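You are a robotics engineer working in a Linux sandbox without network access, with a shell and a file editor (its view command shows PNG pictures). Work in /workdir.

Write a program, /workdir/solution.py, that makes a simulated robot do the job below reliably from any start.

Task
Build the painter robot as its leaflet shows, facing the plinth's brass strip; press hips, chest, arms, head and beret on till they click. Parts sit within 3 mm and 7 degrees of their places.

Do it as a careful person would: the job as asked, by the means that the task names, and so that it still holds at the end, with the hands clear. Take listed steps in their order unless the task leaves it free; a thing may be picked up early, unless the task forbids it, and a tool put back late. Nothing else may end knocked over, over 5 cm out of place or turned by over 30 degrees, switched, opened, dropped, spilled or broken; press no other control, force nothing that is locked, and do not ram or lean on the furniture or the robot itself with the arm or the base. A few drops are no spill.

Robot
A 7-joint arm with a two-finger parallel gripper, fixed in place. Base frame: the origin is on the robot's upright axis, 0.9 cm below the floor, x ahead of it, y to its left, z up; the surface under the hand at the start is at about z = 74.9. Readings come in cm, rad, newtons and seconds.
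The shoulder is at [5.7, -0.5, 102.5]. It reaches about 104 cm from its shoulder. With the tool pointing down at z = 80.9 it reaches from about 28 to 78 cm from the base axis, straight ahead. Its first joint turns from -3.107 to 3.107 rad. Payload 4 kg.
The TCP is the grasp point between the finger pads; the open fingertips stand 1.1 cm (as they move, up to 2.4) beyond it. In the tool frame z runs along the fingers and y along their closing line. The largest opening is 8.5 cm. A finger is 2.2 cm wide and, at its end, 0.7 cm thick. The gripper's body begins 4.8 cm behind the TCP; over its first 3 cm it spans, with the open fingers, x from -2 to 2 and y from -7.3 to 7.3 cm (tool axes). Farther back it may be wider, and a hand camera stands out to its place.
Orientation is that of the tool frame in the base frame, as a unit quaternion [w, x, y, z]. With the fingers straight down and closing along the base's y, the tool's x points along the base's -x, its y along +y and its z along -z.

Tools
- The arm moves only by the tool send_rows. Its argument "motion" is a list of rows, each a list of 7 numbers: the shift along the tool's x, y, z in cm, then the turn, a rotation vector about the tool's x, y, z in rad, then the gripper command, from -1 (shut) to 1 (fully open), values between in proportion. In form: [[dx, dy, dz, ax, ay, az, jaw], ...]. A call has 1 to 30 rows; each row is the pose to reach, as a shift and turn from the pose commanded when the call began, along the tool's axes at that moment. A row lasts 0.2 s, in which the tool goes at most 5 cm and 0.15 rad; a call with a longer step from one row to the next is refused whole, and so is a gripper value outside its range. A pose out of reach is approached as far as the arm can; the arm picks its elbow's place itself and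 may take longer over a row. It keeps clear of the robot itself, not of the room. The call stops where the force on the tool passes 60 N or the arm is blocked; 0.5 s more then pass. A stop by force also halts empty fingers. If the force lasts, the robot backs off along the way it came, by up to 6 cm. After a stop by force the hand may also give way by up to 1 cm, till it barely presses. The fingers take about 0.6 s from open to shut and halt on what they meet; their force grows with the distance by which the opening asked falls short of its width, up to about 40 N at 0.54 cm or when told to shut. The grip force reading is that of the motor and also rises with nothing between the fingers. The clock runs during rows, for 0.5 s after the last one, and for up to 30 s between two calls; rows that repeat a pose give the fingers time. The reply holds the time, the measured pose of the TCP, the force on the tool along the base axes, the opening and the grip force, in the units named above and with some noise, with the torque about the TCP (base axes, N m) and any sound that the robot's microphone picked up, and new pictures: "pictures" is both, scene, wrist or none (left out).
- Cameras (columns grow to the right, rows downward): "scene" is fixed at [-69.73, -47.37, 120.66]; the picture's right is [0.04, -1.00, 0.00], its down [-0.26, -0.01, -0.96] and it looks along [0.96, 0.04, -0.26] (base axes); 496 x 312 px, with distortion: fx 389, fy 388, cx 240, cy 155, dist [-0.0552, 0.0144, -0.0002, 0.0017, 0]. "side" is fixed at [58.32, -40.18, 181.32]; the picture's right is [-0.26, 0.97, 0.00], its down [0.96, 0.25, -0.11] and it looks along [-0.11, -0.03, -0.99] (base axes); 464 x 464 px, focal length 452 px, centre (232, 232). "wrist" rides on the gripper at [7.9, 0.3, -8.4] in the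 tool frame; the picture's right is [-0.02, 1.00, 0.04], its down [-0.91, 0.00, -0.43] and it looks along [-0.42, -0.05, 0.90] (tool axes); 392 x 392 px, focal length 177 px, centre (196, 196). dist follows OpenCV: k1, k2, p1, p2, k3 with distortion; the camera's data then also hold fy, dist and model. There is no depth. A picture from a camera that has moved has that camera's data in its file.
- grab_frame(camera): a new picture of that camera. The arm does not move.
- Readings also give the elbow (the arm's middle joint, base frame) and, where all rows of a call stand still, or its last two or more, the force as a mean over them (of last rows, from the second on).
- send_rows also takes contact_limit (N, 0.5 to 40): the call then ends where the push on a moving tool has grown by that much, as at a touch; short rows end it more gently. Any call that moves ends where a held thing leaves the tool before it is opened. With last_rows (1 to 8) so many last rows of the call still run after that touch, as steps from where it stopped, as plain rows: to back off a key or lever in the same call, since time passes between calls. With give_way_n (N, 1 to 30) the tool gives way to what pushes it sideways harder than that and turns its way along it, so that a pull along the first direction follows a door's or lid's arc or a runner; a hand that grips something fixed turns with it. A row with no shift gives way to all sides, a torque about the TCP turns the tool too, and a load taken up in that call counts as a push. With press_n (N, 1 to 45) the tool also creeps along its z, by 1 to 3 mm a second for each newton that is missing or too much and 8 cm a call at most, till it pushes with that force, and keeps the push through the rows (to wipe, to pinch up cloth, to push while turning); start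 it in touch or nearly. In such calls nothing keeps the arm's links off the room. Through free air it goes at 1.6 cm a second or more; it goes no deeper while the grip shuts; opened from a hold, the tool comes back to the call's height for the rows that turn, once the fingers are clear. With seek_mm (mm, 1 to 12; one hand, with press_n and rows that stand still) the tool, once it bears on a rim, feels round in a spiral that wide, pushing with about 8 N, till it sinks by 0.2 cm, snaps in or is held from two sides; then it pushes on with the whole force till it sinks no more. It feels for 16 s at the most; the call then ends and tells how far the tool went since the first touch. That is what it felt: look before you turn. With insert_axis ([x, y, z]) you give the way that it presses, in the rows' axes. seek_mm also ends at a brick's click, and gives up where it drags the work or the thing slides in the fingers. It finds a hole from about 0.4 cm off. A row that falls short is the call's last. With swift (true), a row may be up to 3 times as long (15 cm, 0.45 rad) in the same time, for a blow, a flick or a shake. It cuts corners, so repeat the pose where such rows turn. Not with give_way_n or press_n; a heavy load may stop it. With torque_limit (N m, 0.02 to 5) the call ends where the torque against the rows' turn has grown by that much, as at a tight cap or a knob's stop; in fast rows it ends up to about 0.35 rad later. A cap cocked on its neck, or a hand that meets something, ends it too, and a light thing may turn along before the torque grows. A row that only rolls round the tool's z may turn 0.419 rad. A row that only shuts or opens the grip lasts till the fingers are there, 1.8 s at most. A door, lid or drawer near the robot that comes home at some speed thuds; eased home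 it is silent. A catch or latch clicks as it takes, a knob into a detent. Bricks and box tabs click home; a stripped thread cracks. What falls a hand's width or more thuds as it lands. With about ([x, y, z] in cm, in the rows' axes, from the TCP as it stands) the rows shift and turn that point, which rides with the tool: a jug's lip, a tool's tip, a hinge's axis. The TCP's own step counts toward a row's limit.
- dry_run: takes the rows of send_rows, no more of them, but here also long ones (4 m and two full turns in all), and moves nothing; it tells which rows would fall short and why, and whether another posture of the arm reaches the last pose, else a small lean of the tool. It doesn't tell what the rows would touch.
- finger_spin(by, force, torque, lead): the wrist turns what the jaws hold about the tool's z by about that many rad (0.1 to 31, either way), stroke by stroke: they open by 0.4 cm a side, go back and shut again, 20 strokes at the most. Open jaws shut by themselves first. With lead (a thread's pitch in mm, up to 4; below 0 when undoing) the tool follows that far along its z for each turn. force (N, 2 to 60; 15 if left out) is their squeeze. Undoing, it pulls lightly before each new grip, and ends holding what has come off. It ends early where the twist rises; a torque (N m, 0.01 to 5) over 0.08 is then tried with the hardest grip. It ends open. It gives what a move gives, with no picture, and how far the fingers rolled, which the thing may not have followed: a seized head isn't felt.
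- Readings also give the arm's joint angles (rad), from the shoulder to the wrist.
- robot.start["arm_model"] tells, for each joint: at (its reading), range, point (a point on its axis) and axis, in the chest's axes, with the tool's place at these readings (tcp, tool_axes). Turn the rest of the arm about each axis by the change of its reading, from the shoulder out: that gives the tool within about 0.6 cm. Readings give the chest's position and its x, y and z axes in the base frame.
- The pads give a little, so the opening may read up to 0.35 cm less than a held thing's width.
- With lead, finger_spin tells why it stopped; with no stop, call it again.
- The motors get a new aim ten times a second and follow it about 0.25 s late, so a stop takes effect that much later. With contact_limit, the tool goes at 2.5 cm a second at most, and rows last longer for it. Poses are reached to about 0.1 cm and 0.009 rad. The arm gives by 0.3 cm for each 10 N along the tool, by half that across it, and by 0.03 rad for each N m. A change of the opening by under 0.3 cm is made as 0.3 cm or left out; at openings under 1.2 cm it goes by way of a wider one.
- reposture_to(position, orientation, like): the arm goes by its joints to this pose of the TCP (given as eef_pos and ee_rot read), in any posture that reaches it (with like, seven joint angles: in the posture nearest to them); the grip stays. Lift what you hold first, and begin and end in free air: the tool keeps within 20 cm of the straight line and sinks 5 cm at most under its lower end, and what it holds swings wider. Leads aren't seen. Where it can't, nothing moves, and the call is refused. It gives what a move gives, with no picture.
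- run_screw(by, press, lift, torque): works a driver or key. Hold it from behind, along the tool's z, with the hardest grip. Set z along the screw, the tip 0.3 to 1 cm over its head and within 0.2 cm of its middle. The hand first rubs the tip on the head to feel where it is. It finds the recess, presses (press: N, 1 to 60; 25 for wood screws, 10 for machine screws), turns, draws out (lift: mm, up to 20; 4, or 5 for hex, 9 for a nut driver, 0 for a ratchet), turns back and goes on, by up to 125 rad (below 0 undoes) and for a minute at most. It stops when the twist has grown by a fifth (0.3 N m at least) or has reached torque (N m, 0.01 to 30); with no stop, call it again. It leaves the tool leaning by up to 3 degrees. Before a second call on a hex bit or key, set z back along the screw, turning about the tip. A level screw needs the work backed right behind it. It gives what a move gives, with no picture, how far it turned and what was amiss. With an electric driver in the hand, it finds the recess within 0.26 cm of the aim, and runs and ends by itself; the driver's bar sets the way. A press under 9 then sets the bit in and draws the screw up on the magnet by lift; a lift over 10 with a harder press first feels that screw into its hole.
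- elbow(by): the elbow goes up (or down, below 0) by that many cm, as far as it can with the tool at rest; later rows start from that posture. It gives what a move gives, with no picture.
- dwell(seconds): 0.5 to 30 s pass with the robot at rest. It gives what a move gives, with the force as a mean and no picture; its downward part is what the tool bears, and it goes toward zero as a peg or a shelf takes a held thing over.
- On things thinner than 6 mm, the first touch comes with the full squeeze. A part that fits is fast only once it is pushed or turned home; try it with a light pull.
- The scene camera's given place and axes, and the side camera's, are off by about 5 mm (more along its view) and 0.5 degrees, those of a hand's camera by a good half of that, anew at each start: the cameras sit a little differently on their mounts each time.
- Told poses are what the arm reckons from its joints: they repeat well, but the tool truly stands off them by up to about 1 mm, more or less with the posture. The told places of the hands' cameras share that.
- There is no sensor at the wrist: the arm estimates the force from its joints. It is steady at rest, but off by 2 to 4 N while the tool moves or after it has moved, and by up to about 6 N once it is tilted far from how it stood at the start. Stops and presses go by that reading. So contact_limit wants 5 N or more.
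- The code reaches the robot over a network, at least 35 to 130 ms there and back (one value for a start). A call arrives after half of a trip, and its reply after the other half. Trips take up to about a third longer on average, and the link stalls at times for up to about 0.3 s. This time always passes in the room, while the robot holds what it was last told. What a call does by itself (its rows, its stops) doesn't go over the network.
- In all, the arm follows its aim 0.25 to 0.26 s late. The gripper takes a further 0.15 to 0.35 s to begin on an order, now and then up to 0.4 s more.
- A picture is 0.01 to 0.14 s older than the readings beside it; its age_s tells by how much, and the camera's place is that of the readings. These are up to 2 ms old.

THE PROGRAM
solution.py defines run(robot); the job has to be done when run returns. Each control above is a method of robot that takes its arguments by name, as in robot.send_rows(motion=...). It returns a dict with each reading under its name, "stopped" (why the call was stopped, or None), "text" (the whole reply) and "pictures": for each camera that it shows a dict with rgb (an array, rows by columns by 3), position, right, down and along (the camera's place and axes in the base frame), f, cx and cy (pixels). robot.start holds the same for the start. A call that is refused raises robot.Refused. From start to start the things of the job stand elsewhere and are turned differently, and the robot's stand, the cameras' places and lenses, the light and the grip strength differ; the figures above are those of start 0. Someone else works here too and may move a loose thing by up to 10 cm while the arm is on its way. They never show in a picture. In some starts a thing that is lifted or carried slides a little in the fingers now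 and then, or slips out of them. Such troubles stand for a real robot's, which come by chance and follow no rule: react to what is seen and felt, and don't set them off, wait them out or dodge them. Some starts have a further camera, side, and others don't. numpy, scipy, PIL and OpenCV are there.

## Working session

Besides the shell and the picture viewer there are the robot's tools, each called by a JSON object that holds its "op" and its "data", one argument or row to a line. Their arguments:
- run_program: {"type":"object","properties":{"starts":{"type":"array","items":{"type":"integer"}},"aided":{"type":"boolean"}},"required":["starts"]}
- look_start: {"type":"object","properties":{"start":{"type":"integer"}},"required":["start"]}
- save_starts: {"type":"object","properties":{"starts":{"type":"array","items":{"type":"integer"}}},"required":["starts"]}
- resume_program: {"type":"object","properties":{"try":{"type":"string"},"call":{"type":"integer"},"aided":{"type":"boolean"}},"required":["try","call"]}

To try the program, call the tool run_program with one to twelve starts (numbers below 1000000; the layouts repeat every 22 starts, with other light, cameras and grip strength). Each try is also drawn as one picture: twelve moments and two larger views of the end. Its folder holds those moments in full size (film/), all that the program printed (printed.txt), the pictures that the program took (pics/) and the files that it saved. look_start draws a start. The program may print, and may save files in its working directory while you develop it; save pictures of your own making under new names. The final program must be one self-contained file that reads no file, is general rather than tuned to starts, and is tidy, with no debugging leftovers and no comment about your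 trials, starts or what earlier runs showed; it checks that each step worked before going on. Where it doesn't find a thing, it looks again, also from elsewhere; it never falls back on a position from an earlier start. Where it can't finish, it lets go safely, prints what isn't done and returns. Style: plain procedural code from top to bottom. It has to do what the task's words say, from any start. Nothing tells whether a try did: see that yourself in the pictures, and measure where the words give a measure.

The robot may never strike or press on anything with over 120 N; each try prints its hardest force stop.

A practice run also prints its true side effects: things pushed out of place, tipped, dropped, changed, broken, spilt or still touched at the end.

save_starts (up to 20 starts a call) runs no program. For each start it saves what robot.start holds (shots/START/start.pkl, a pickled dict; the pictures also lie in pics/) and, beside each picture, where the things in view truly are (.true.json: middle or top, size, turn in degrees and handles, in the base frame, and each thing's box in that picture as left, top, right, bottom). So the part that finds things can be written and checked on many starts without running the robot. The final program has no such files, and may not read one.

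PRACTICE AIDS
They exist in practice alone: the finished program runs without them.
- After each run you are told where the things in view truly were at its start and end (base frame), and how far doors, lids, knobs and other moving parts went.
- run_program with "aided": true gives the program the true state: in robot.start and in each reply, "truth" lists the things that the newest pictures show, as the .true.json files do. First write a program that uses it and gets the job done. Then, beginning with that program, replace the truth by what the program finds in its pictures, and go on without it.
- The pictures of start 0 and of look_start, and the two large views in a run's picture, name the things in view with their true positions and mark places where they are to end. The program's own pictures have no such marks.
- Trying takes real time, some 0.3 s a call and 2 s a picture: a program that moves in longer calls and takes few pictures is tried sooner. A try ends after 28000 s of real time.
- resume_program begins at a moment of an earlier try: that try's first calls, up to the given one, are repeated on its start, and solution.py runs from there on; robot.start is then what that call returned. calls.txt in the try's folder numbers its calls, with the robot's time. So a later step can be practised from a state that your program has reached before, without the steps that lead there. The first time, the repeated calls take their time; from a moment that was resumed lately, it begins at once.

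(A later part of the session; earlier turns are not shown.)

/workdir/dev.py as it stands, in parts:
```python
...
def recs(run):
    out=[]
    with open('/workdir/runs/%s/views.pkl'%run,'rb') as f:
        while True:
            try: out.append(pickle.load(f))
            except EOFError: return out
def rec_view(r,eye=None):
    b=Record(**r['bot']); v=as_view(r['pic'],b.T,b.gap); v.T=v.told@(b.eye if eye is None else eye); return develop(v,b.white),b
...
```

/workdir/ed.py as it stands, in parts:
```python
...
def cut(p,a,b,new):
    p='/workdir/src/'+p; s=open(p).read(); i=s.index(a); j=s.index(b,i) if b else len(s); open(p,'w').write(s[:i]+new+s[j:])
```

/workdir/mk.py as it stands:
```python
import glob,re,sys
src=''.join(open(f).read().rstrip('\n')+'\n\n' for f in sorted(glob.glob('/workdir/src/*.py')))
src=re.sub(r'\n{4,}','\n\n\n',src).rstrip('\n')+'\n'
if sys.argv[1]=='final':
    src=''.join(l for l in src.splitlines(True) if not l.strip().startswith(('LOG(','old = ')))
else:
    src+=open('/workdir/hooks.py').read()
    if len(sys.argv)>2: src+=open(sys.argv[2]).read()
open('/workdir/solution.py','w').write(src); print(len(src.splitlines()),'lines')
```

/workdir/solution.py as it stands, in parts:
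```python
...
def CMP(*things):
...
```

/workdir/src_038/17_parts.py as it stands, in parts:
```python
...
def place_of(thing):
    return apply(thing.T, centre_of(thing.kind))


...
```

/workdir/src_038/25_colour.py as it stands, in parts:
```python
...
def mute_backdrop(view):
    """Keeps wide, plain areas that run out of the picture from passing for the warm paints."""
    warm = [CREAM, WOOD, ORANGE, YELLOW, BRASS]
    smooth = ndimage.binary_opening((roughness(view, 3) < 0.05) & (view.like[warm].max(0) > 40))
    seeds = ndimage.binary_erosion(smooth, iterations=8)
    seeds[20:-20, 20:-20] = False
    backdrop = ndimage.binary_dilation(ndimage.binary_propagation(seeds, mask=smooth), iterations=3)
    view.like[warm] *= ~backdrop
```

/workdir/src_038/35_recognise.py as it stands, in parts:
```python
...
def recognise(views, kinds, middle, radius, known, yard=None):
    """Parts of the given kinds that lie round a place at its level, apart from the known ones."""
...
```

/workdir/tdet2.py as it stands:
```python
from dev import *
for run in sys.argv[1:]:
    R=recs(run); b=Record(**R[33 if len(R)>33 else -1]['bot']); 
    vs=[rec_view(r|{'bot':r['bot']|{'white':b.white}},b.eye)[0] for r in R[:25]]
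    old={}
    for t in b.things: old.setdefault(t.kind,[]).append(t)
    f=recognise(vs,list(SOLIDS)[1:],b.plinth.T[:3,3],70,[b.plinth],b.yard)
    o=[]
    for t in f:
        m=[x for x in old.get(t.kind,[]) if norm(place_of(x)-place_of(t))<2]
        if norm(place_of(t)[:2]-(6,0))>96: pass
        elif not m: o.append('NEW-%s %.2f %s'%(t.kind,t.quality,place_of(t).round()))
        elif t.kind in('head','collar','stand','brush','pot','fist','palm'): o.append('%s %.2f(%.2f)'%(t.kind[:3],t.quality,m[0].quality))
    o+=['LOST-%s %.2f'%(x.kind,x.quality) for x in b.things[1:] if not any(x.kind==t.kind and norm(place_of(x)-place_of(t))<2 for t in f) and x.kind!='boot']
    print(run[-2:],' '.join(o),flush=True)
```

```bash
cd /workdir && export OMP_NUM_THREADS=1 && python - <<'E'
from ed import *
cut('25_colour.py',"    backdrop = ndimage.binary_dilation(",None,"""    hue = cv2.cvtColor(cv2.GaussianBlur(view.shade, (0, 0), 1.5), cv2.COLOR_RGB2HSV)[..., 0]
    labels, _ = ndimage.label(smooth)
    for area in (labels == k for k in np.unique(labels[seeds])):
        backdrop = area & (abs(hue - np.median(hue[area])) < 5)
        view.like[warm] *= ~ndimage.binary_dilation(backdrop, iterations=3)
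""")
E
python - <<'E'
from dev import *
R=recs('038_start145')
for ids in ((132,133,134),(135,136,137)):
    vs=[rec_view(R[i])[0] for i in ids]; b=rec_view(R[132])[1]
    print([(t.quality.round(2),place_of(t)) for t in recognise(vs,['head'],np.r_[55,-8,b.table],19,[t for t in b.things if t.kind!='head'])])
E
(timeout 550 python tdet2.py 038_start145 038_start133 038_start135 038_start138 030_start129 030_start110 030_start112 030_start119 > o1.txt 2>&1 &  timeout 550 python tdet2.py 038_start142 038_start143 038_start144 038_start146 030_start114 030_start115 030_start117 > o2.txt 2>&1 & timeout 550 python tdet2.py 038_start148 038_start150 038_start151 038_start152 030_start118 030_start125 030_start127 030_start131 > o3.txt 2>&1; wait); cat o1.txt o2.txt o3.txt | sed -E 's/ (col|pot|fis|pal|bru) [0-9.]+\([0-9.]+\)//g'
```

```text
[(np.float64(0.61), array([54.71, -7.66, 76.3 ]))]
[(np.float64(0.66), array([54.73, -7.67, 76.33]))]
45 NEW-boot 0.85 [49. 31. 75.] sta 0.39(0.38) hea 0.38(0.47)
33 NEW-boot 0.78 [ 29. -23.  76.] hea 0.74(0.74) sta 0.53(0.58) NEW-ring 0.24 [74. 43. 77.]
35 NEW-boot 0.88 [68. 13. 75.] hea 0.71(0.71) sta 0.54(0.55) NEW-ring 0.25 [43. 88. 76.]
38 hea 0.57(0.68) sta 0.35(0.34) LOST-pot 0.36 LOST-collar 0.23
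29 NEW-boot 0.81 [ 51. -43.  74.] hea 0.49(0.50) sta 0.43(0.42)
10 NEW-ring 0.84 [ 41. -35.  75.] NEW-boot 0.82 [ 44. -70.  75.] NEW-hips 0.80 [ 57. -33.  76.] NEW-boot 0.80 [ 63. -41.  75.] NEW-beret 0.79 [ 35. -48.  75.] NEW-chest 0.79 [ 78. -31.  76.] NEW-collar 0.76 [ 27. -46.  75.] NEW-leg 0.72 [ 25. -41.  76.] NEW-fist 0.71 [ 52. -27.  75.] NEW-brush 0.69 [ 59. -22.  79.] NEW-leg 0.68 [ 32. -59.  76.] NEW-palm 0.66 [ 24. -50.  75.] NEW-head 0.59 [ 72. -11.  76.] NEW-stand 0.51 [ 59. -22.  75.] NEW-pot 0.22 [ 58. -14.  75.]
12 NEW-boot 0.85 [ 55. -13.  76.] hea 0.71(0.71) sta 0.38(0.39)
19 NEW-boot 0.85 [ 53. -35.  74.] hea 0.68(0.67) sta 0.57(0.57)
42 NEW-boot 0.81 [ 28. -41.  74.] sta 0.60(0.67) hea 0.57(0.57)
43 hea 0.74(0.75) sta 0.54(0.53)
44 NEW-boot 0.81 [ 12. -69.  75.] hea 0.78(0.75) sta 0.55(0.55)
46 NEW-boot 0.75 [68.  6. 74.] hea 0.67(0.78) sta 0.55(0.54)
14 hea 0.46(0.45) sta 0.45(0.45)
15 NEW-boot 0.69 [ 25. -60.  76.] sta 0.59(0.60) hea 0.43(0.47)
17 NEW-boot 0.74 [ 36. -39.  75.] sta 0.70(0.70) hea 0.54(0.54) LOST-brush 0.30
48 hea 0.62(0.62) sta 0.45(0.44) LOST-pot 0.50
50 NEW-boot 0.74 [ 65. -25.  76.] hea 0.68(0.67) sta 0.55(0.54)
51 NEW-boot 0.82 [ 57. -17.  74.] hea 0.58(0.56) sta 0.56(0.54)
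52 NEW-boot 0.83 [46. -6. 74.] hea 0.58(0.57) sta 0.50(0.43) NEW-ring 0.24 [101.   9.  75.]
18 NEW-boot 0.86 [52. -2. 74.] hea 0.64(0.63) sta 0.47(0.48) NEW-ring 0.24 [ 59. -16.  75.]
25 NEW-boot 0.80 [69.  0. 74.] hea 0.63(0.64) sta 0.46(0.47)
27 NEW-boot 0.78 [ 63. -20.  76.] hea 0.73(0.73) sta 0.58(0.59)
31 hea 0.67(0.71) sta 0.63(0.61) LOST-pot 0.34
```

```bash
cd /workdir && rm -rf src_039 && cp -r src src_039 && python mk.py final && python - <<'E'
import ast,re
s=open('/workdir/solution.py').read(); t=ast.parse(s)
print('long',[i+1 for i,l in enumerate(s.splitlines()) if len(l)>100])
print('leftovers',re.findall(r'LOG|CMP|truth|pickle|open\(|old =|TODO',s))
names=[n.name for n in t.body if isinstance(n,(ast.FunctionDef,ast.ClassDef))]+[x.id for n in t.body if isinstance(n,ast.Assign) for tg in n.targets for x in ast.walk(tg) if isinstance(x,ast.Name)]
print('unused',[n for n in names if len(re.findall(r'\b%s\b'%n,s))<2])
for f in t.body:
    if isinstance(f,ast.FunctionDef):
        st={x.id for x in ast.walk(f) if isinstance(x,ast.Name) and isinstance(x.ctx,ast.Store)}|{a.arg for a in f.args.args}
        ld={x.id for x in ast.walk(f) if isinstance(x,ast.Name) and isinstance(x.ctx,ast.Load)}
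        if st-ld-{'_'}: print(f.name,st-ld-{'_'})
print([l.strip() for l in s.splitlines() if '#' in l and not l.startswith('# ---')])
E
md5sum solution.py
```

```text
2091 lines
long []
leftovers ['old =', 'old =', 'old =', 'old =', 'old =', 'old =']
unused []
['# Where the jaws can hold a part: point, closing axis, width, and the cost of using that grip', '# on the table and on the figure.', '# Hue, its leeway (degrees), least and most saturation, least brightness; the table is white.']
2c7e6a9252e08a1bc9f108902468b92b  solution.py
```

{"op": "run_program", "data": {
  "starts": [154,156,157,158,159,161,162,163,167,169,171,175]
}}

```text
start 154: the program ran to its end; ended at 1211 s after 649 calls; force stops 0; side effects: none; picture: runs/039_start154/film.png
truly, at the start (base frame, cm): maquette plinth middle [49.5, -40.8, 79.3], turned -29.0 degrees; robot boot middle [63.1, -40.4, 75.3], turned -100.0 degrees; robot leg middle [25.1, -40.6, 76.4], turned 122.0 degrees; robot boot middle [43.6, -69.6, 75.3], turned -78.0 degrees; robot leg middle [32.1, -58.9, 76.4], turned -128.0 degrees; ribbed waist ring middle [40.8, -35.2, 74.9], turned -178.0 degrees; robot collar middle [27.6, -46.1, 74.6], turned 83.0 degrees; tiny paint pot middle [58.3, -14.4, 75.3], turned -105.0 degrees; tiny paintbrush middle [58.5, -22.2, 78.3], turned 137.0 degrees; robot hip block middle [57.8, -33.9, 75.9], turned 36.0 degrees; robot chest middle [76.8, -30.2, 76.2], turned -121.0 degrees; robot arm with a fist middle [52.3, -26.7, 75.1], turned 107.0 degrees; robot arm with a flat hand middle [24.6, -50.6, 75.1], turned 33.0 degrees; robot head middle [71.6, -11.3, 76.5], turned 129.0 degrees; robot beret middle [34.6, -48.2, 75.2], turned 10.0 degrees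; brush stand middle [58.5, -22.2, 75.1], turned 49.0 degrees
truly, at the end (base frame, cm): maquette plinth middle [49.5, -40.8, 79.3], turned -29.0 degrees; robot boot middle [47.5, -40.5, 77.5], turned -29.0 degrees; robot leg middle [51.4, -41.5, 81.0], turned 161.0 degrees; robot boot middle [50.9, -42.4, 77.5], turned -28.0 degrees; robot leg middle [48.0, -39.8, 81.0], turned -3.0 degrees; ribbed waist ring middle [49.7, -40.6, 86.5], turned 141.0 degrees; robot collar middle [49.7, -40.6, 93.0], turned 115.0 degrees; tiny paint pot middle [50.6, -47.7, 92.6], turned 157.0 degrees; tiny paintbrush middle [43.3, -43.2, 94.6], turned 154.0 degrees; robot hip block middle [49.7, -40.6, 85.9], turned -29.0 degrees; robot chest middle [49.7, -40.6, 91.0], turned -29.0 degrees; robot arm with a fist middle [44.6, -40.9, 91.6], turned -29.0 degrees; robot arm with a flat hand middle [51.9, -45.3, 91.6], turned -29.0 degrees; robot head middle [49.7, -40.6, 96.0], turned -29.0 degrees; robot beret middle [49.7, -40.7, 98.7], turned 45.0 degrees
something has moved the boot
The painter robot is built.

start 156: the program ran to its end; ended at 1060 s after 571 calls; force stops 0; side effects: none; picture: runs/039_start156/film.png
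truly, at the start (base frame, cm): maquette plinth middle [58.7, -26.1, 80.2], turned -141.0 degrees; robot boot middle [46.9, -16.1, 76.2], turned 1.0 degrees; robot leg middle [37.4, -17.3, 77.3], turned 83.0 degrees; robot boot middle [54.7, -12.5, 76.2], turned -166.0 degrees; robot leg middle [46.1, -8.2, 77.3], turned -100.0 degrees; ribbed waist ring middle [70.4, 9.5, 75.8], turned 70.0 degrees; robot collar middle [40.2, -30.5, 75.5], turned -92.0 degrees; tiny paint pot middle [31.3, -45.9, 76.2], turned -52.0 degrees; tiny paintbrush middle [66.7, -2.7, 78.8], turned 15.0 degrees; robot hip block middle [74.0, -8.2, 76.8], turned -44.0 degrees; robot chest middle [55.1, -2.8, 77.1], turned 180.0 degrees; robot arm with a fist middle [37.1, -37.7, 76.0], turned 53.0 degrees; robot arm with a flat hand middle [39.4, -52.2, 76.0], turned 44.0 degrees; robot head middle [26.8, -35.5, 77.4], turned -33.0 degrees; robot beret middle [49.2, -48.1, 76.1], turned -88.0 degrees; leaflet middle [80.7, -44.4, 88.2], turned -121.0 degrees
truly, at the end (base frame, cm): maquette plinth middle [58.7, -26.1, 80.2], turned -141.0 degrees; robot boot middle [56.8, -26.8, 78.4], turned -142.0 degrees; robot leg middle [60.3, -25.1, 81.9], turned 151.0 degrees; robot boot middle [59.8, -24.4, 78.4], turned -143.0 degrees; robot leg middle [57.5, -27.5, 81.9], turned -46.0 degrees; ribbed waist ring middle [58.9, -26.3, 87.4], turned 76.0 degrees; robot collar middle [58.9, -26.3, 93.9], turned -11.0 degrees; tiny paint pot middle [51.9, -24.5, 93.4], turned -96.0 degrees; tiny paintbrush middle [58.9, -19.4, 95.4], turned -48.0 degrees; robot hip block middle [58.9, -26.3, 86.8], turned -141.0 degrees; robot chest middle [58.9, -26.3, 91.9], turned -141.0 degrees; robot arm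 with a fist middle [60.6, -21.6, 92.4], turned -141.0 degrees; robot arm with a flat hand middle [53.7, -26.7, 92.4], turned -141.0 degrees; robot head middle [58.9, -26.3, 96.8], turned -142.0 degrees; robot beret middle [58.9, -26.3, 99.5], turned -3.0 degrees
The painter robot is built.

start 157: the program ran to its end; ended at 1121 s after 595 calls; force stops 0; side effects: none; picture: runs/039_start157/film.png
truly, at the start (base frame, cm): maquette plinth middle [54.0, 19.8, 79.8], turned -21.0 degrees; robot boot middle [58.3, 7.8, 75.7], turned -129.0 degrees; robot leg middle [40.3, 27.8, 76.8], turned -46.0 degrees; robot boot middle [68.6, 13.0, 75.7], turned 79.0 degrees; robot leg middle [46.0, 2.6, 76.8], turned 17.0 degrees; ribbed waist ring middle [19.9, 38.7, 75.3], turned 69.0 degrees; robot collar middle [55.8, 1.4, 75.0], turned -137.0 degrees; tiny paint pot middle [40.8, 47.8, 75.7], turned 60.0 degrees; tiny paintbrush middle [32.9, 28.9, 78.7], turned -111.0 degrees; robot hip block middle [49.0, 50.0, 76.3], turned -11.0 degrees; robot chest middle [60.2, 30.5, 76.6], turned 129.0 degrees; robot arm with a fist middle [41.5, 8.9, 75.5], turned -13.0 degrees; robot arm with a flat hand middle [63.7, -2.0, 75.5], turned 109.0 degrees; robot head middle [69.8, 23.3, 76.9], turned 110.0 degrees; robot beret middle [78.0, 5.7, 75.6], turned 44.0 degrees; brush stand middle [32.9, 28.9, 75.5], turned 131.0 degrees
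truly, at the end (base frame, cm): maquette plinth middle [54.0, 19.8, 79.8], turned -21.0 degrees; robot boot middle [55.6, 18.5, 77.9], turned -20.0 degrees; robot leg middle [52.4, 20.8, 81.4], turned -111.0 degrees; robot boot middle [52.0, 19.9, 77.9], turned -21.0 degrees; robot leg middle [56.0, 19.4, 81.4], turned -5.0 degrees; ribbed waist ring middle [54.2, 20.1, 87.0], turned -56.0 degrees; robot collar middle [54.1, 20.1, 93.5], turned -158.0 degrees; tiny paint pot middle [56.1, 13.2, 93.0], turned 88.0 degrees; tiny paintbrush middle [48.2, 16.6, 95.0], turned -134.0 degrees; robot hip block middle [54.1, 20.1, 86.4], turned -21.0 degrees; robot chest middle [54.1, 20.1, 91.5], turned -21.0 degrees; robot arm with a fist middle [49.2, 19.1, 92.0], turned -21.0 degrees; robot arm with a flat hand middle [57.1, 15.8, 92.0], turned -21.0 degrees; robot head middle [54.1, 20.1, 96.4], turned -21.0 degrees; robot beret middle [54.1, 20.1, 99.1], turned 53.0 degrees
The painter robot is built.

start 158: the program ran to its end; ended at 1075 s after 598 calls; force stops 0; side effects: none; picture: runs/039_start158/film.png
truly, at the start (base frame, cm): maquette plinth middle [49.1, -23.9, 78.4], turned 37.0 degrees; robot boot middle [60.9, -33.1, 74.4], turned -81.0 degrees; robot leg middle [43.6, -39.9, 75.5], turned 63.0 degrees; robot boot middle [78.8, -2.7, 74.4], turned 21.0 degrees; robot leg middle [41.4, -56.3, 75.5], turned -116.0 degrees; ribbed waist ring middle [60.3, -14.4, 74.0], turned -134.0 degrees; robot collar middle [56.5, -42.1, 73.7], turned -134.0 degrees; tiny paint pot middle [49.1, -49.8, 74.4], turned -35.0 degrees; tiny paintbrush middle [72.5, -5.9, 77.4], turned -53.0 degrees; robot hip block middle [28.5, -33.9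, 75.0], turned -180.0 degrees; robot chest middle [74.0, -20.7, 75.3], turned -159.0 degrees; robot arm with a fist middle [68.9, -12.4, 74.2], turned 114.0 degrees; robot arm with a flat hand middle [36.3, -32.6, 74.2], turned -128.0 degrees; robot head middle [35.7, -22.9, 75.6], turned -10.0 degrees; robot beret middle [48.8, -8.5, 74.3], turned 99.0 degrees; mini lamp middle [21.8, -61.1, 75.4], turned -180.0 degrees
truly, at the end (base frame, cm): maquette plinth middle [49.1, -23.9, 78.4], turned 37.0 degrees; robot boot middle [48.0, -25.6, 76.6], turned 36.0 degrees; robot leg middle [47.5, -24.9, 80.1], turned 150.0 degrees; robot boot middle [51.1, -23.3, 76.6], turned 37.0 degrees; robot leg middle [50.5, -22.6, 80.1], turned 58.0 degrees; ribbed waist ring middle [49.0, -23.7, 85.6], turned -82.0 degrees; robot collar middle [48.9, -23.7, 92.2], turned 172.0 degrees; tiny paint pot middle [55.9, -25.6, 91.7], turned 65.0 degrees; tiny paintbrush middle [48.9, -30.6, 93.7], turned -109.0 degrees; robot hip block middle [49.0, -23.7, 85.0], turned 37.0 degrees; robot chest middle [49.0, -23.7, 90.2], turned 37.0 degrees; robot arm with a fist middle [47.2, -28.4, 90.7], turned 37.0 degrees; robot arm with a flat hand middle [54.2, -23.5, 90.7], turned 37.0 degrees; robot head middle [49.0, -23.7, 95.1], turned 37.0 degrees; robot beret middle [49.0, -23.7, 97.8], turned 142.0 degrees
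The painter robot is built.

start 159: the program ran to its end; ended at 1247 s after 659 calls; force stops 0; side effects: none; picture: runs/039_start159/film.png
truly, at the start (base frame, cm): maquette plinth middle [22.8, -43.5, 78.6], turned -7.0 degrees; robot boot middle [24.3, -59.9, 74.5], turned -105.0 degrees; robot leg middle [-0.4, -59.0, 75.6], turned -142.0 degrees; robot boot middle [42.2, -63.3, 74.5], turned -126.0 degrees; robot leg middle [13.2, -47.2, 75.6], turned 76.0 degrees; ribbed waist ring middle [23.0, -54.3, 74.1], turned 65.0 degrees; robot collar middle [57.5, -54.2, 73.8], turned 148.0 degrees; tiny paint pot middle [9.4, -56.2, 74.5], turned -87.0 degrees; tiny paintbrush middle [44.5, -45.8, 77.5], turned 125.0 degrees; robot hip block middle [57.2, -29.7, 75.1], turned -173.0 degrees; robot chest middle [41.2, -35.1, 75.4], turned 31.0 degrees; robot arm with a fist middle [3.2, -35.7, 74.3], turned 128.0 degrees; robot arm with a flat hand middle [2.2, -44.5, 74.3], turned -45.0 degrees; robot head middle [-7.4, -51.0, 75.7], turned 141.0 degrees; robot beret middle [13.8, -35.0, 74.4], turned -180.0 degrees
truly, at the end (base frame, cm): maquette plinth middle [22.8, -43.5, 78.6], turned -7.0 degrees; robot boot middle [20.8, -44.0, 76.7], turned -7.0 degrees; robot leg middle [24.6, -43.5, 80.2], turned -8.0 degrees; robot boot middle [24.6, -44.5, 76.7], turned -7.0 degrees; robot leg middle [20.9, -43.1, 80.2], turned 86.0 degrees; ribbed waist ring middle [22.9, -43.3, 85.8], turned 87.0 degrees; robot collar middle [22.9, -43.3, 92.3], turned -26.0 degrees; tiny paint pot middle [26.4, -49.5, 91.8], turned -102.0 degrees; tiny paintbrush middle [17.9, -48.2, 93.8], turned 64.0 degrees; robot hip block middle [22.8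, -43.3, 85.2], turned -7.0 degrees; robot chest middle [22.8, -43.3, 90.3], turned -7.0 degrees; robot arm with a fist middle [18.2, -45.4, 90.8], turned -7.0 degrees; robot arm with a flat hand middle [26.7, -46.8, 90.8], turned -7.0 degrees; robot head middle [22.8, -43.3, 95.2], turned -7.0 degrees; robot beret middle [22.8, -43.3, 97.9], turned -83.0 degrees; brush stand middle [44.5, -45.8, 74.3], turned 38.0 degrees
something has moved the ring
The painter robot is built.

start 161: the program ran to its end; ended at 1072 s after 583 calls; force stops 0; side effects: none; picture: runs/039_start161/film.png
truly, at the start (base frame, cm): maquette plinth middle [34.5, -58.4, 79.7], turned -19.0 degrees; robot boot middle [36.3, -39.0, 75.7], turned 37.0 degrees; robot leg middle [9.2, -56.5, 76.8], turned 84.0 degrees; robot boot middle [14.7, -37.1, 75.7], turned -111.0 degrees; robot leg middle [27.0, -34.3, 76.8], turned -110.0 degrees; ribbed waist ring middle [7.8, -42.6, 75.3], turned 62.0 degrees; robot collar middle [16.9, -54.9, 75.0], turned 31.0 degrees; tiny paint pot middle [43.7, -33.1, 75.7], turned 77.0 degrees; tiny paintbrush middle [56.3, -34.6, 78.3], turned 66.0 degrees; robot hip block middle [-0.3, -51.6, 76.3], turned -42.0 degrees; robot chest middle [17.2, -46.9, 76.6], turned -69.0 degrees; robot arm with a fist middle [56.0, -61.5, 75.5], turned 80.0 degrees; robot arm with a flat hand middle [47.0, -55.6, 75.5], turned -34.0 degrees; robot head middle [1.8, -45.0, 76.9], turned 142.0 degrees; robot beret middle [50.3, -42.7, 75.6], turned -105.0 degrees
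truly, at the end (base frame, cm): maquette plinth middle [34.5, -58.4, 79.7], turned -19.0 degrees; robot boot middle [32.5, -58.5, 77.9], turned -19.0 degrees; robot leg middle [36.4, -58.8, 81.4], turned 153.0 degrees; robot boot middle [36.1, -59.7, 77.9], turned -19.0 degrees; robot leg middle [32.8, -57.6, 81.4], turned -74.0 degrees; ribbed waist ring middle [34.7, -58.2, 86.9], turned 167.0 degrees; robot collar middle [34.6, -58.1, 93.5], turned 88.0 degrees; tiny paint pot middle [36.8, -65.0, 93.0], turned -40.0 degrees; tiny paintbrush middle [28.8, -61.9, 95.0], turned -40.0 degrees; robot hip block middle [34.6, -58.2, 86.3], turned -19.0 degrees; robot chest middle [34.6, -58.2, 91.5], turned -19.0 degrees; robot arm with a fist middle [29.7, -59.3, 92.0], turned -19.0 degrees; robot arm with a flat hand middle [37.7, -62.4, 92.0], turned -19.0 degrees; robot head middle [34.6, -58.2, 96.4], turned -18.0 degrees; robot beret middle [34.6, -58.2, 99.1], turned -63.0 degrees
The painter robot is built.

start 162: the program ran to its end; ended at 1254 s after 649 calls; force stops 0; side effects: none; picture: runs/039_start162/film.png
truly, at the start (base frame, cm): maquette plinth middle [51.8, -18.6, 80.1], turned -137.0 degrees; robot boot middle [79.8, -12.7, 76.1], turned -61.0 degrees; robot leg middle [32.8, -31.7, 77.2], turned -39.0 degrees; robot boot middle [51.8, -2.3, 76.1], turned -141.0 degrees; robot leg middle [24.5, -25.2, 77.2], turned -102.0 degrees; ribbed waist ring middle [47.9, -56.5, 75.7], turned -71.0 degrees; robot collar middle [38.3, -53.2, 75.4], turned -1.0 degrees; tiny paint pot middle [25.4, -33.4, 76.1], turned 139.0 degrees; tiny paintbrush middle [62.6, 2.3, 79.1], turned 135.0 degrees; robot hip block middle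 [39.2, -23.0, 76.7], turned -32.0 degrees; robot chest middle [64.7, -13.1, 77.0], turned 22.0 degrees; robot arm with a fist middle [53.7, -33.2, 75.9], turned 144.0 degrees; robot arm with a flat hand middle [43.0, -36.7, 75.9], turned 164.0 degrees; robot head middle [42.8, -8.5, 77.3], turned -17.0 degrees; robot beret middle [60.3, -5.4, 76.0], turned 55.0 degrees; leaflet middle [71.6, -41.8, 88.1], turned -137.0 degrees
truly, at the end (base frame, cm): maquette plinth middle [51.8, -18.6, 80.1], turned -137.0 degrees; robot boot middle [52.7, -16.8, 78.3], turned -136.0 degrees; robot leg middle [53.3, -17.5, 81.8], turned 28.0 degrees; robot boot middle [50.0, -19.4, 78.3], turned -137.0 degrees; robot leg middle [50.6, -20.1, 81.8], turned 0.0 degrees; ribbed waist ring middle [52.0, -18.8, 87.3], turned 143.0 degrees; robot collar middle [51.9, -18.8, 93.8], turned 12.0 degrees; tiny paint pot middle [44.9, -17.5, 93.3], turned -135.0 degrees; tiny paintbrush middle [51.5, -11.9, 95.3], turned 71.0 degrees; robot hip block middle [52.0, -18.8, 86.7], turned -137.0 degrees; robot chest middle [52.0, -18.8, 91.8], turned -137.0 degrees; robot arm with a fist middle [53.3, -13.9, 92.3], turned -137.0 degrees; robot arm with a flat hand middle [46.8, -19.5, 92.3], turned -137.0 degrees; robot head middle [52.0, -18.8, 96.7], turned -137.0 degrees; robot beret middle [52.0, -18.8, 99.4], turned 88.0 degrees; brush stand middle [62.6, 2.3, 75.9], turned 28.0 degrees
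The painter robot is built.

start 163: the program ran to its end; ended at 1123 s after 624 calls; force stops 0; side effects: none; picture: runs/039_start163/film.png
truly, at the start (base frame, cm): maquette plinth middle [61.3, -24.8, 78.9], turned -33.0 degrees; robot boot middle [48.4, -29.9, 74.9], turned 86.0 degrees; robot leg middle [31.5, -25.3, 76.0], turned -39.0 degrees; robot boot middle [53.2, -35.0, 74.9], turned -92.0 degrees; robot leg middle [52.9, -17.8, 76.0], turned 157.0 degrees; ribbed waist ring middle [49.1, -42.6, 74.5], turned -101.0 degrees; robot collar middle [67.2, 10.6, 74.2], turned -9.0 degrees; tiny paint pot middle [39.9, -25.8, 74.9], turned 115.0 degrees; tiny paintbrush middle [59.2, 5.4, 77.9], turned 75.0 degrees; robot hip block middle [56.3, -5.4, 75.5], turned 2.0 degrees; robot chest middle [72.2, -14.8, 75.8], turned -24.0 degrees; robot arm with a fist middle [73.6, -4.9, 74.7], turned 126.0 degrees; robot arm with a flat hand middle [44.4, -46.6, 74.7], turned 174.0 degrees; robot head middle [33.9, -35.6, 76.1], turned -75.0 degrees; robot beret middle [73.2, 5.8, 74.8], turned 63.0 degrees; brush stand middle [59.2, 5.4, 74.7], turned 75.0 degrees
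truly, at the end (base frame, cm): maquette plinth middle [61.3, -24.8, 78.9], turned -33.0 degrees; robot boot middle [62.4, -26.4, 77.1], turned -35.0 degrees; robot leg middle [59.8, -23.6, 80.6], turned -28.0 degrees; robot boot middle [59.3, -24.3, 77.1], turned -33.0 degrees; robot leg middle [63.0, -25.6, 80.6], turned 133.0 degrees; ribbed waist ring middle [61.4, -24.6, 86.1], turned -120.0 degrees; robot collar middle [61.4, -24.5, 92.7], turned -87.0 degrees; tiny paint pot middle [61.8, -31.7, 92.2], turned -156.0 degrees; tiny paintbrush middle [54.9, -26.7, 94.2], turned 72.0 degrees; robot hip block middle [61.4, -24.6, 85.5], turned -33.0 degrees; robot chest middle [61.4, -24.6, 90.7], turned -33.0 degrees; robot arm with a fist middle [56.3, -24.4, 91.2], turned -33.0 degrees; robot arm with a flat hand middle [63.4, -29.4, 91.2], turned -33.0 degrees; robot head middle [61.4, -24.6, 95.6], turned -34.0 degrees; robot beret middle [61.4, -24.6, 98.3], turned -17.0 degrees
The painter robot is built.

start 167: the program ran to its end; ended at 1326 s after 722 calls; force stops 0; side effects: none; picture: runs/039_start167/film.png
truly, at the start (base frame, cm): maquette plinth middle [46.2, 20.5, 79.4], turned 82.0 degrees; robot boot middle [48.8, 31.4, 75.4], turned -126.0 degrees; robot leg middle [35.0, 5.7, 76.5], turned -129.0 degrees; robot boot middle [49.9, 51.0, 75.4], turned 85.0 degrees; robot leg middle [51.2, 5.3, 76.5], turned 45.0 degrees; ribbed waist ring middle [64.7, 7.4, 75.0], turned -90.0 degrees; robot collar middle [60.3, 22.6, 74.7], turned -45.0 degrees; tiny paint pot middle [57.8, 10.7, 75.4], turned 70.0 degrees; tiny paintbrush middle [48.5, 58.2, 78.4], turned -131.0 degrees; robot hip block middle [65.8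, 28.8, 76.0], turned -8.0 degrees; robot chest middle [61.7, 45.7, 76.3], turned 58.0 degrees; robot arm with a fist middle [46.1, -2.2, 75.2], turned 121.0 degrees; robot arm with a flat hand middle [39.3, -8.2, 75.2], turned -93.0 degrees; robot head middle [54.7, -7.7, 76.6], turned -87.0 degrees; robot beret middle [38.6, 42.0, 75.3], turned 79.0 degrees; mini lamp middle [62.5, -31.8, 76.4], turned -104.0 degrees
truly, at the end (base frame, cm): maquette plinth middle [46.2, 20.5, 79.4], turned 82.0 degrees; robot boot middle [46.6, 18.5, 77.6], turned 82.0 degrees; robot leg middle [46.2, 22.5, 81.1], turned -61.0 degrees; robot boot middle [47.1, 22.3, 77.6], turned 82.0 degrees; robot leg middle [45.7, 18.7, 81.1], turned 119.0 degrees; ribbed waist ring middle [46.0, 20.6, 86.6], turned 7.0 degrees; robot collar middle [45.9, 20.6, 93.1], turned 18.0 degrees; tiny paint pot middle [52.2, 24.0, 92.6], turned 93.0 degrees; tiny paintbrush middle [50.8, 15.6, 94.6], turned -164.0 degrees; robot hip block middle [45.9, 20.5, 86.0], turned 82.0 degrees; robot chest middle [45.9, 20.5, 91.1], turned 82.0 degrees; robot arm with a fist middle [48.0, 15.9, 91.6], turned 83.0 degrees; robot arm with a flat hand middle [49.5, 24.4, 91.6], turned 83.0 degrees; robot head middle [45.9, 20.5, 96.0], turned 82.0 degrees; robot beret middle [45.9, 20.5, 98.7], turned 99.0 degrees
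the chest slipped from the fingers
the collar slipped from the fingers
The painter robot is built.

start 169: the program ran to its end; ended at 1173 s after 605 calls; force stops 0; side effects: none; picture: runs/039_start169/film.png
truly, at the start (base frame, cm): maquette plinth middle [54.9, -5.8, 78.6], turned 94.0 degrees; robot boot middle [78.2, -4.9, 74.6], turned -48.0 degrees; robot leg middle [71.9, 8.1, 75.7], turned -95.0 degrees; robot boot middle [69.0, 0.5, 74.6], turned 118.0 degrees; robot leg middle [89.9, 0.8, 75.7], turned 19.0 degrees; ribbed waist ring middle [73.7, 14.2, 74.2], turned -88.0 degrees; robot collar middle [49.1, -28.8, 73.9], turned -43.0 degrees; tiny paint pot middle [48.5, -20.6, 74.6], turned -168.0 degrees; tiny paintbrush middle [63.3, 10.5, 77.6], turned 174.0 degrees; robot hip block middle [41.4, -27.6, 75.2], turned -6.0 degrees; robot chest middle [55.7, -19.3, 75.5], turned 111.0 degrees; robot arm with a fist middle [48.7, -44.8, 74.4], turned -58.0 degrees; robot arm with a flat hand middle [31.2, -39.4, 74.4], turned -109.0 degrees; robot head middle [34.5, -20.1, 75.8], turned 124.0 degrees; robot beret middle [64.0, -16.1, 74.5], turned -47.0 degrees; mini lamp middle [29.7, -58.7, 75.6], turned -176.0 degrees
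truly, at the end (base frame, cm): maquette plinth middle [54.9, -5.8, 78.6], turned 94.0 degrees; robot boot middle [55.5, -3.9, 76.8], turned 92.0 degrees; robot leg middle [54.6, -4.0, 80.3], turned -176.0 degrees; robot boot middle [55.7, -7.7, 76.8], turned 94.0 degrees; robot leg middle [54.8, -7.7, 80.3], turned 140.0 degrees; ribbed waist ring middle [54.6, -5.8, 85.8], turned 171.0 degrees; robot collar middle [54.7, -5.9, 92.3], turned -103.0 degrees; tiny paint pot middle [60.1, -1.2, 91.8], turned -130.0 degrees; tiny paintbrush middle [60.3, -9.8, 93.8], turned 145.0 degrees; robot hip block middle [54.7, -5.9, 85.2], turned 94.0 degrees; robot chest middle [54.7, -5.9, 90.3], turned 93.0 degrees; robot arm with a fist middle [57.6, -10.0, 90.8], turned 93.0 degrees; robot arm with a flat hand middle [57.4, -1.4, 90.8], turned 93.0 degrees; robot head middle [54.7, -5.9, 95.2], turned 93.0 degrees; robot beret middle [54.7, -5.9, 97.9], turned 171.0 degrees; brush stand middle [63.3, 10.6, 74.4], turned 33.0 degrees
The painter robot is built.

start 171: the program ran to its end; ended at 1160 s after 629 calls; force stops 0; side effects: none; picture: runs/039_start171/film.png
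truly, at the start (base frame, cm): maquette plinth middle [29.8, -35.7, 79.8], turned 154.0 degrees; robot boot middle [73.3, -22.5, 75.8], turned -15.0 degrees; robot leg middle [57.4, -46.6, 76.9], turned -146.0 degrees; robot boot middle [63.4, -19.6, 75.8], turned 28.0 degrees; robot leg middle [67.3, -29.7, 76.9], turned -18.0 degrees; ribbed waist ring middle [55.0, -31.4, 75.4], turned -61.0 degrees; robot collar middle [77.3, -9.1, 75.1], turned 57.0 degrees; tiny paint pot middle [47.8, -29.2, 75.8], turned 52.0 degrees; tiny paintbrush middle [72.1, -3.4, 78.8], turned -95.0 degrees; robot hip block middle [79.7, 1.6, 76.4], turned 129.0 degrees; robot chest middle [58.3, -0.5, 76.7], turned -131.0 degrees; robot arm with a fist middle [47.7, -37.6, 75.6], turned 81.0 degrees; robot arm with a flat hand middle [49.4, -48.4, 75.6], turned 58.0 degrees; robot head middle [63.3, -10.0, 77.0], turned -180.0 degrees; robot beret middle [47.6, -17.4, 75.7], turned -43.0 degrees; mini lamp middle [29.8, -61.4, 76.8], turned -84.0 degrees
truly, at the end (base frame, cm): maquette plinth middle [29.8, -35.7, 79.8], turned 154.0 degrees; robot boot middle [28.4, -34.2, 78.0], turned 155.0 degrees; robot leg middle [31.4, -36.7, 81.5], turned -126.0 degrees; robot boot middle [31.8, -35.9, 78.0], turned 155.0 degrees; robot leg middle [28.0, -35.0, 81.5], turned -79.0 degrees; ribbed waist ring middle [29.6, -35.9, 87.0], turned -62.0 degrees; robot collar middle [29.7, -35.9, 93.5], turned 31.0 degrees; tiny paint pot middle [28.3, -28.8, 93.1], turned -33.0 degrees; tiny paintbrush middle [35.9, -32.9, 95.1], turned -79.0 degrees; robot hip block middle [29.7, -35.9, 86.4], turned 155.0 degrees; robot chest middle [29.7, -35.9, 91.5], turned 154.0 degrees; robot arm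 with a fist middle [34.7, -35.3, 92.1], turned 154.0 degrees; robot arm with a flat hand middle [27.1, -31.3, 92.1], turned 154.0 degrees; robot head middle [29.7, -35.9, 96.4], turned 154.0 degrees; robot beret middle [29.7, -35.9, 99.2], turned -42.0 degrees
the hips slipped from the fingers
the chest slipped from the fingers
The painter robot is built.

start 175: the program ran to its end; ended at 1141 s after 612 calls; force stops 0; side effects: none; picture: runs/039_start175/film.png
truly, at the start (base frame, cm): maquette plinth middle [34.5, -55.5, 79.4], turned 177.0 degrees; robot boot middle [33.1, -44.5, 75.4], turned -4.0 degrees; robot leg middle [34.0, -36.9, 76.5], turned -33.0 degrees; robot boot middle [16.3, -55.8, 75.4], turned -46.0 degrees; robot leg middle [45.9, -67.2, 76.5], turned -42.0 degrees; ribbed waist ring middle [9.1, -60.3, 75.0], turned 167.0 degrees; robot collar middle [36.7, -65.1, 74.7], turned 141.0 degrees; tiny paint pot middle [58.1, -43.2, 75.4], turned 157.0 degrees; tiny paintbrush middle [67.4, -40.8, 78.4], turned 100.0 degrees; robot hip block middle [48.3, -52.1, 76.0], turned -84.0 degrees; robot chest middle [62.6, -67.6, 76.3], turned -65.0 degrees; robot arm with a fist middle [10.7, -47.8, 75.2], turned 147.0 degrees; robot arm with a flat hand middle [12.4, -38.1, 75.2], turned -65.0 degrees; robot head middle [20.9, -63.3, 76.6], turned -143.0 degrees; robot beret middle [27.5, -45.6, 75.3], turned -13.0 degrees; brush stand middle [67.4, -40.8, 75.2], turned -11.0 degrees
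truly, at the end (base frame, cm): maquette plinth middle [34.5, -55.5, 79.4], turned 177.0 degrees; robot boot middle [32.7, -54.8, 77.6], turned 177.0 degrees; robot leg middle [32.7, -55.8, 81.1], turned 23.0 degrees; robot boot middle [36.5, -55.0, 77.6], turned 177.0 degrees; robot leg middle [36.5, -55.9, 81.1], turned -112.0 degrees; ribbed waist ring middle [34.6, -55.8, 86.6], turned -179.0 degrees; robot collar middle [34.5, -55.8, 93.1], turned 139.0 degrees; tiny paint pot middle [30.5, -49.9, 92.6], turned 108.0 degrees; tiny paintbrush middle [39.1, -50.6, 94.6], turned 61.0 degrees; robot hip block middle [34.5, -55.8, 86.0], turned 177.0 degrees; robot chest middle [34.5, -55.8, 91.1], turned 177.0 degrees; robot arm with a fist middle [39.0, -53.3, 91.6], turned 177.0 degrees; robot arm with a flat hand middle [30.4, -52.6, 91.6], turned 177.0 degrees; robot head middle [34.5, -55.8, 96.0], turned 177.0 degrees; robot beret middle [34.6, -55.8, 98.8], turned -2.0 degrees
The painter robot is built.
```

```bash
cd /workdir && cp solution.py final_039.py; ls runs/039_start167 runs/039_start167/film; ls runs/039_start167/pics | tail -4; tail -3 runs/039_start167/calls.txt; grep -c "" runs/039_start167/calls.txt; grep -i -c "snap\|heard" runs/039_start167/calls.txt
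```

```text
runs/039_start167:
calls.txt
film
film.png
pics
printed.txt
solution.py

runs/039_start167/film:
00_0s.png
01_37s.png
02_93s.png
03_155s.png
04_220s.png
05_312s.png
06_479s.png
07_660s.png
08_819s.png
09_960s.png
10_1187s.png
11_1326s.png
778_wrist.json
778_wrist.png
780_wrist.json
780_wrist.png
720 1323.3 s send_rows
721 1324.1 s send_rows
722 1326.0 s send_rows
722
0
```

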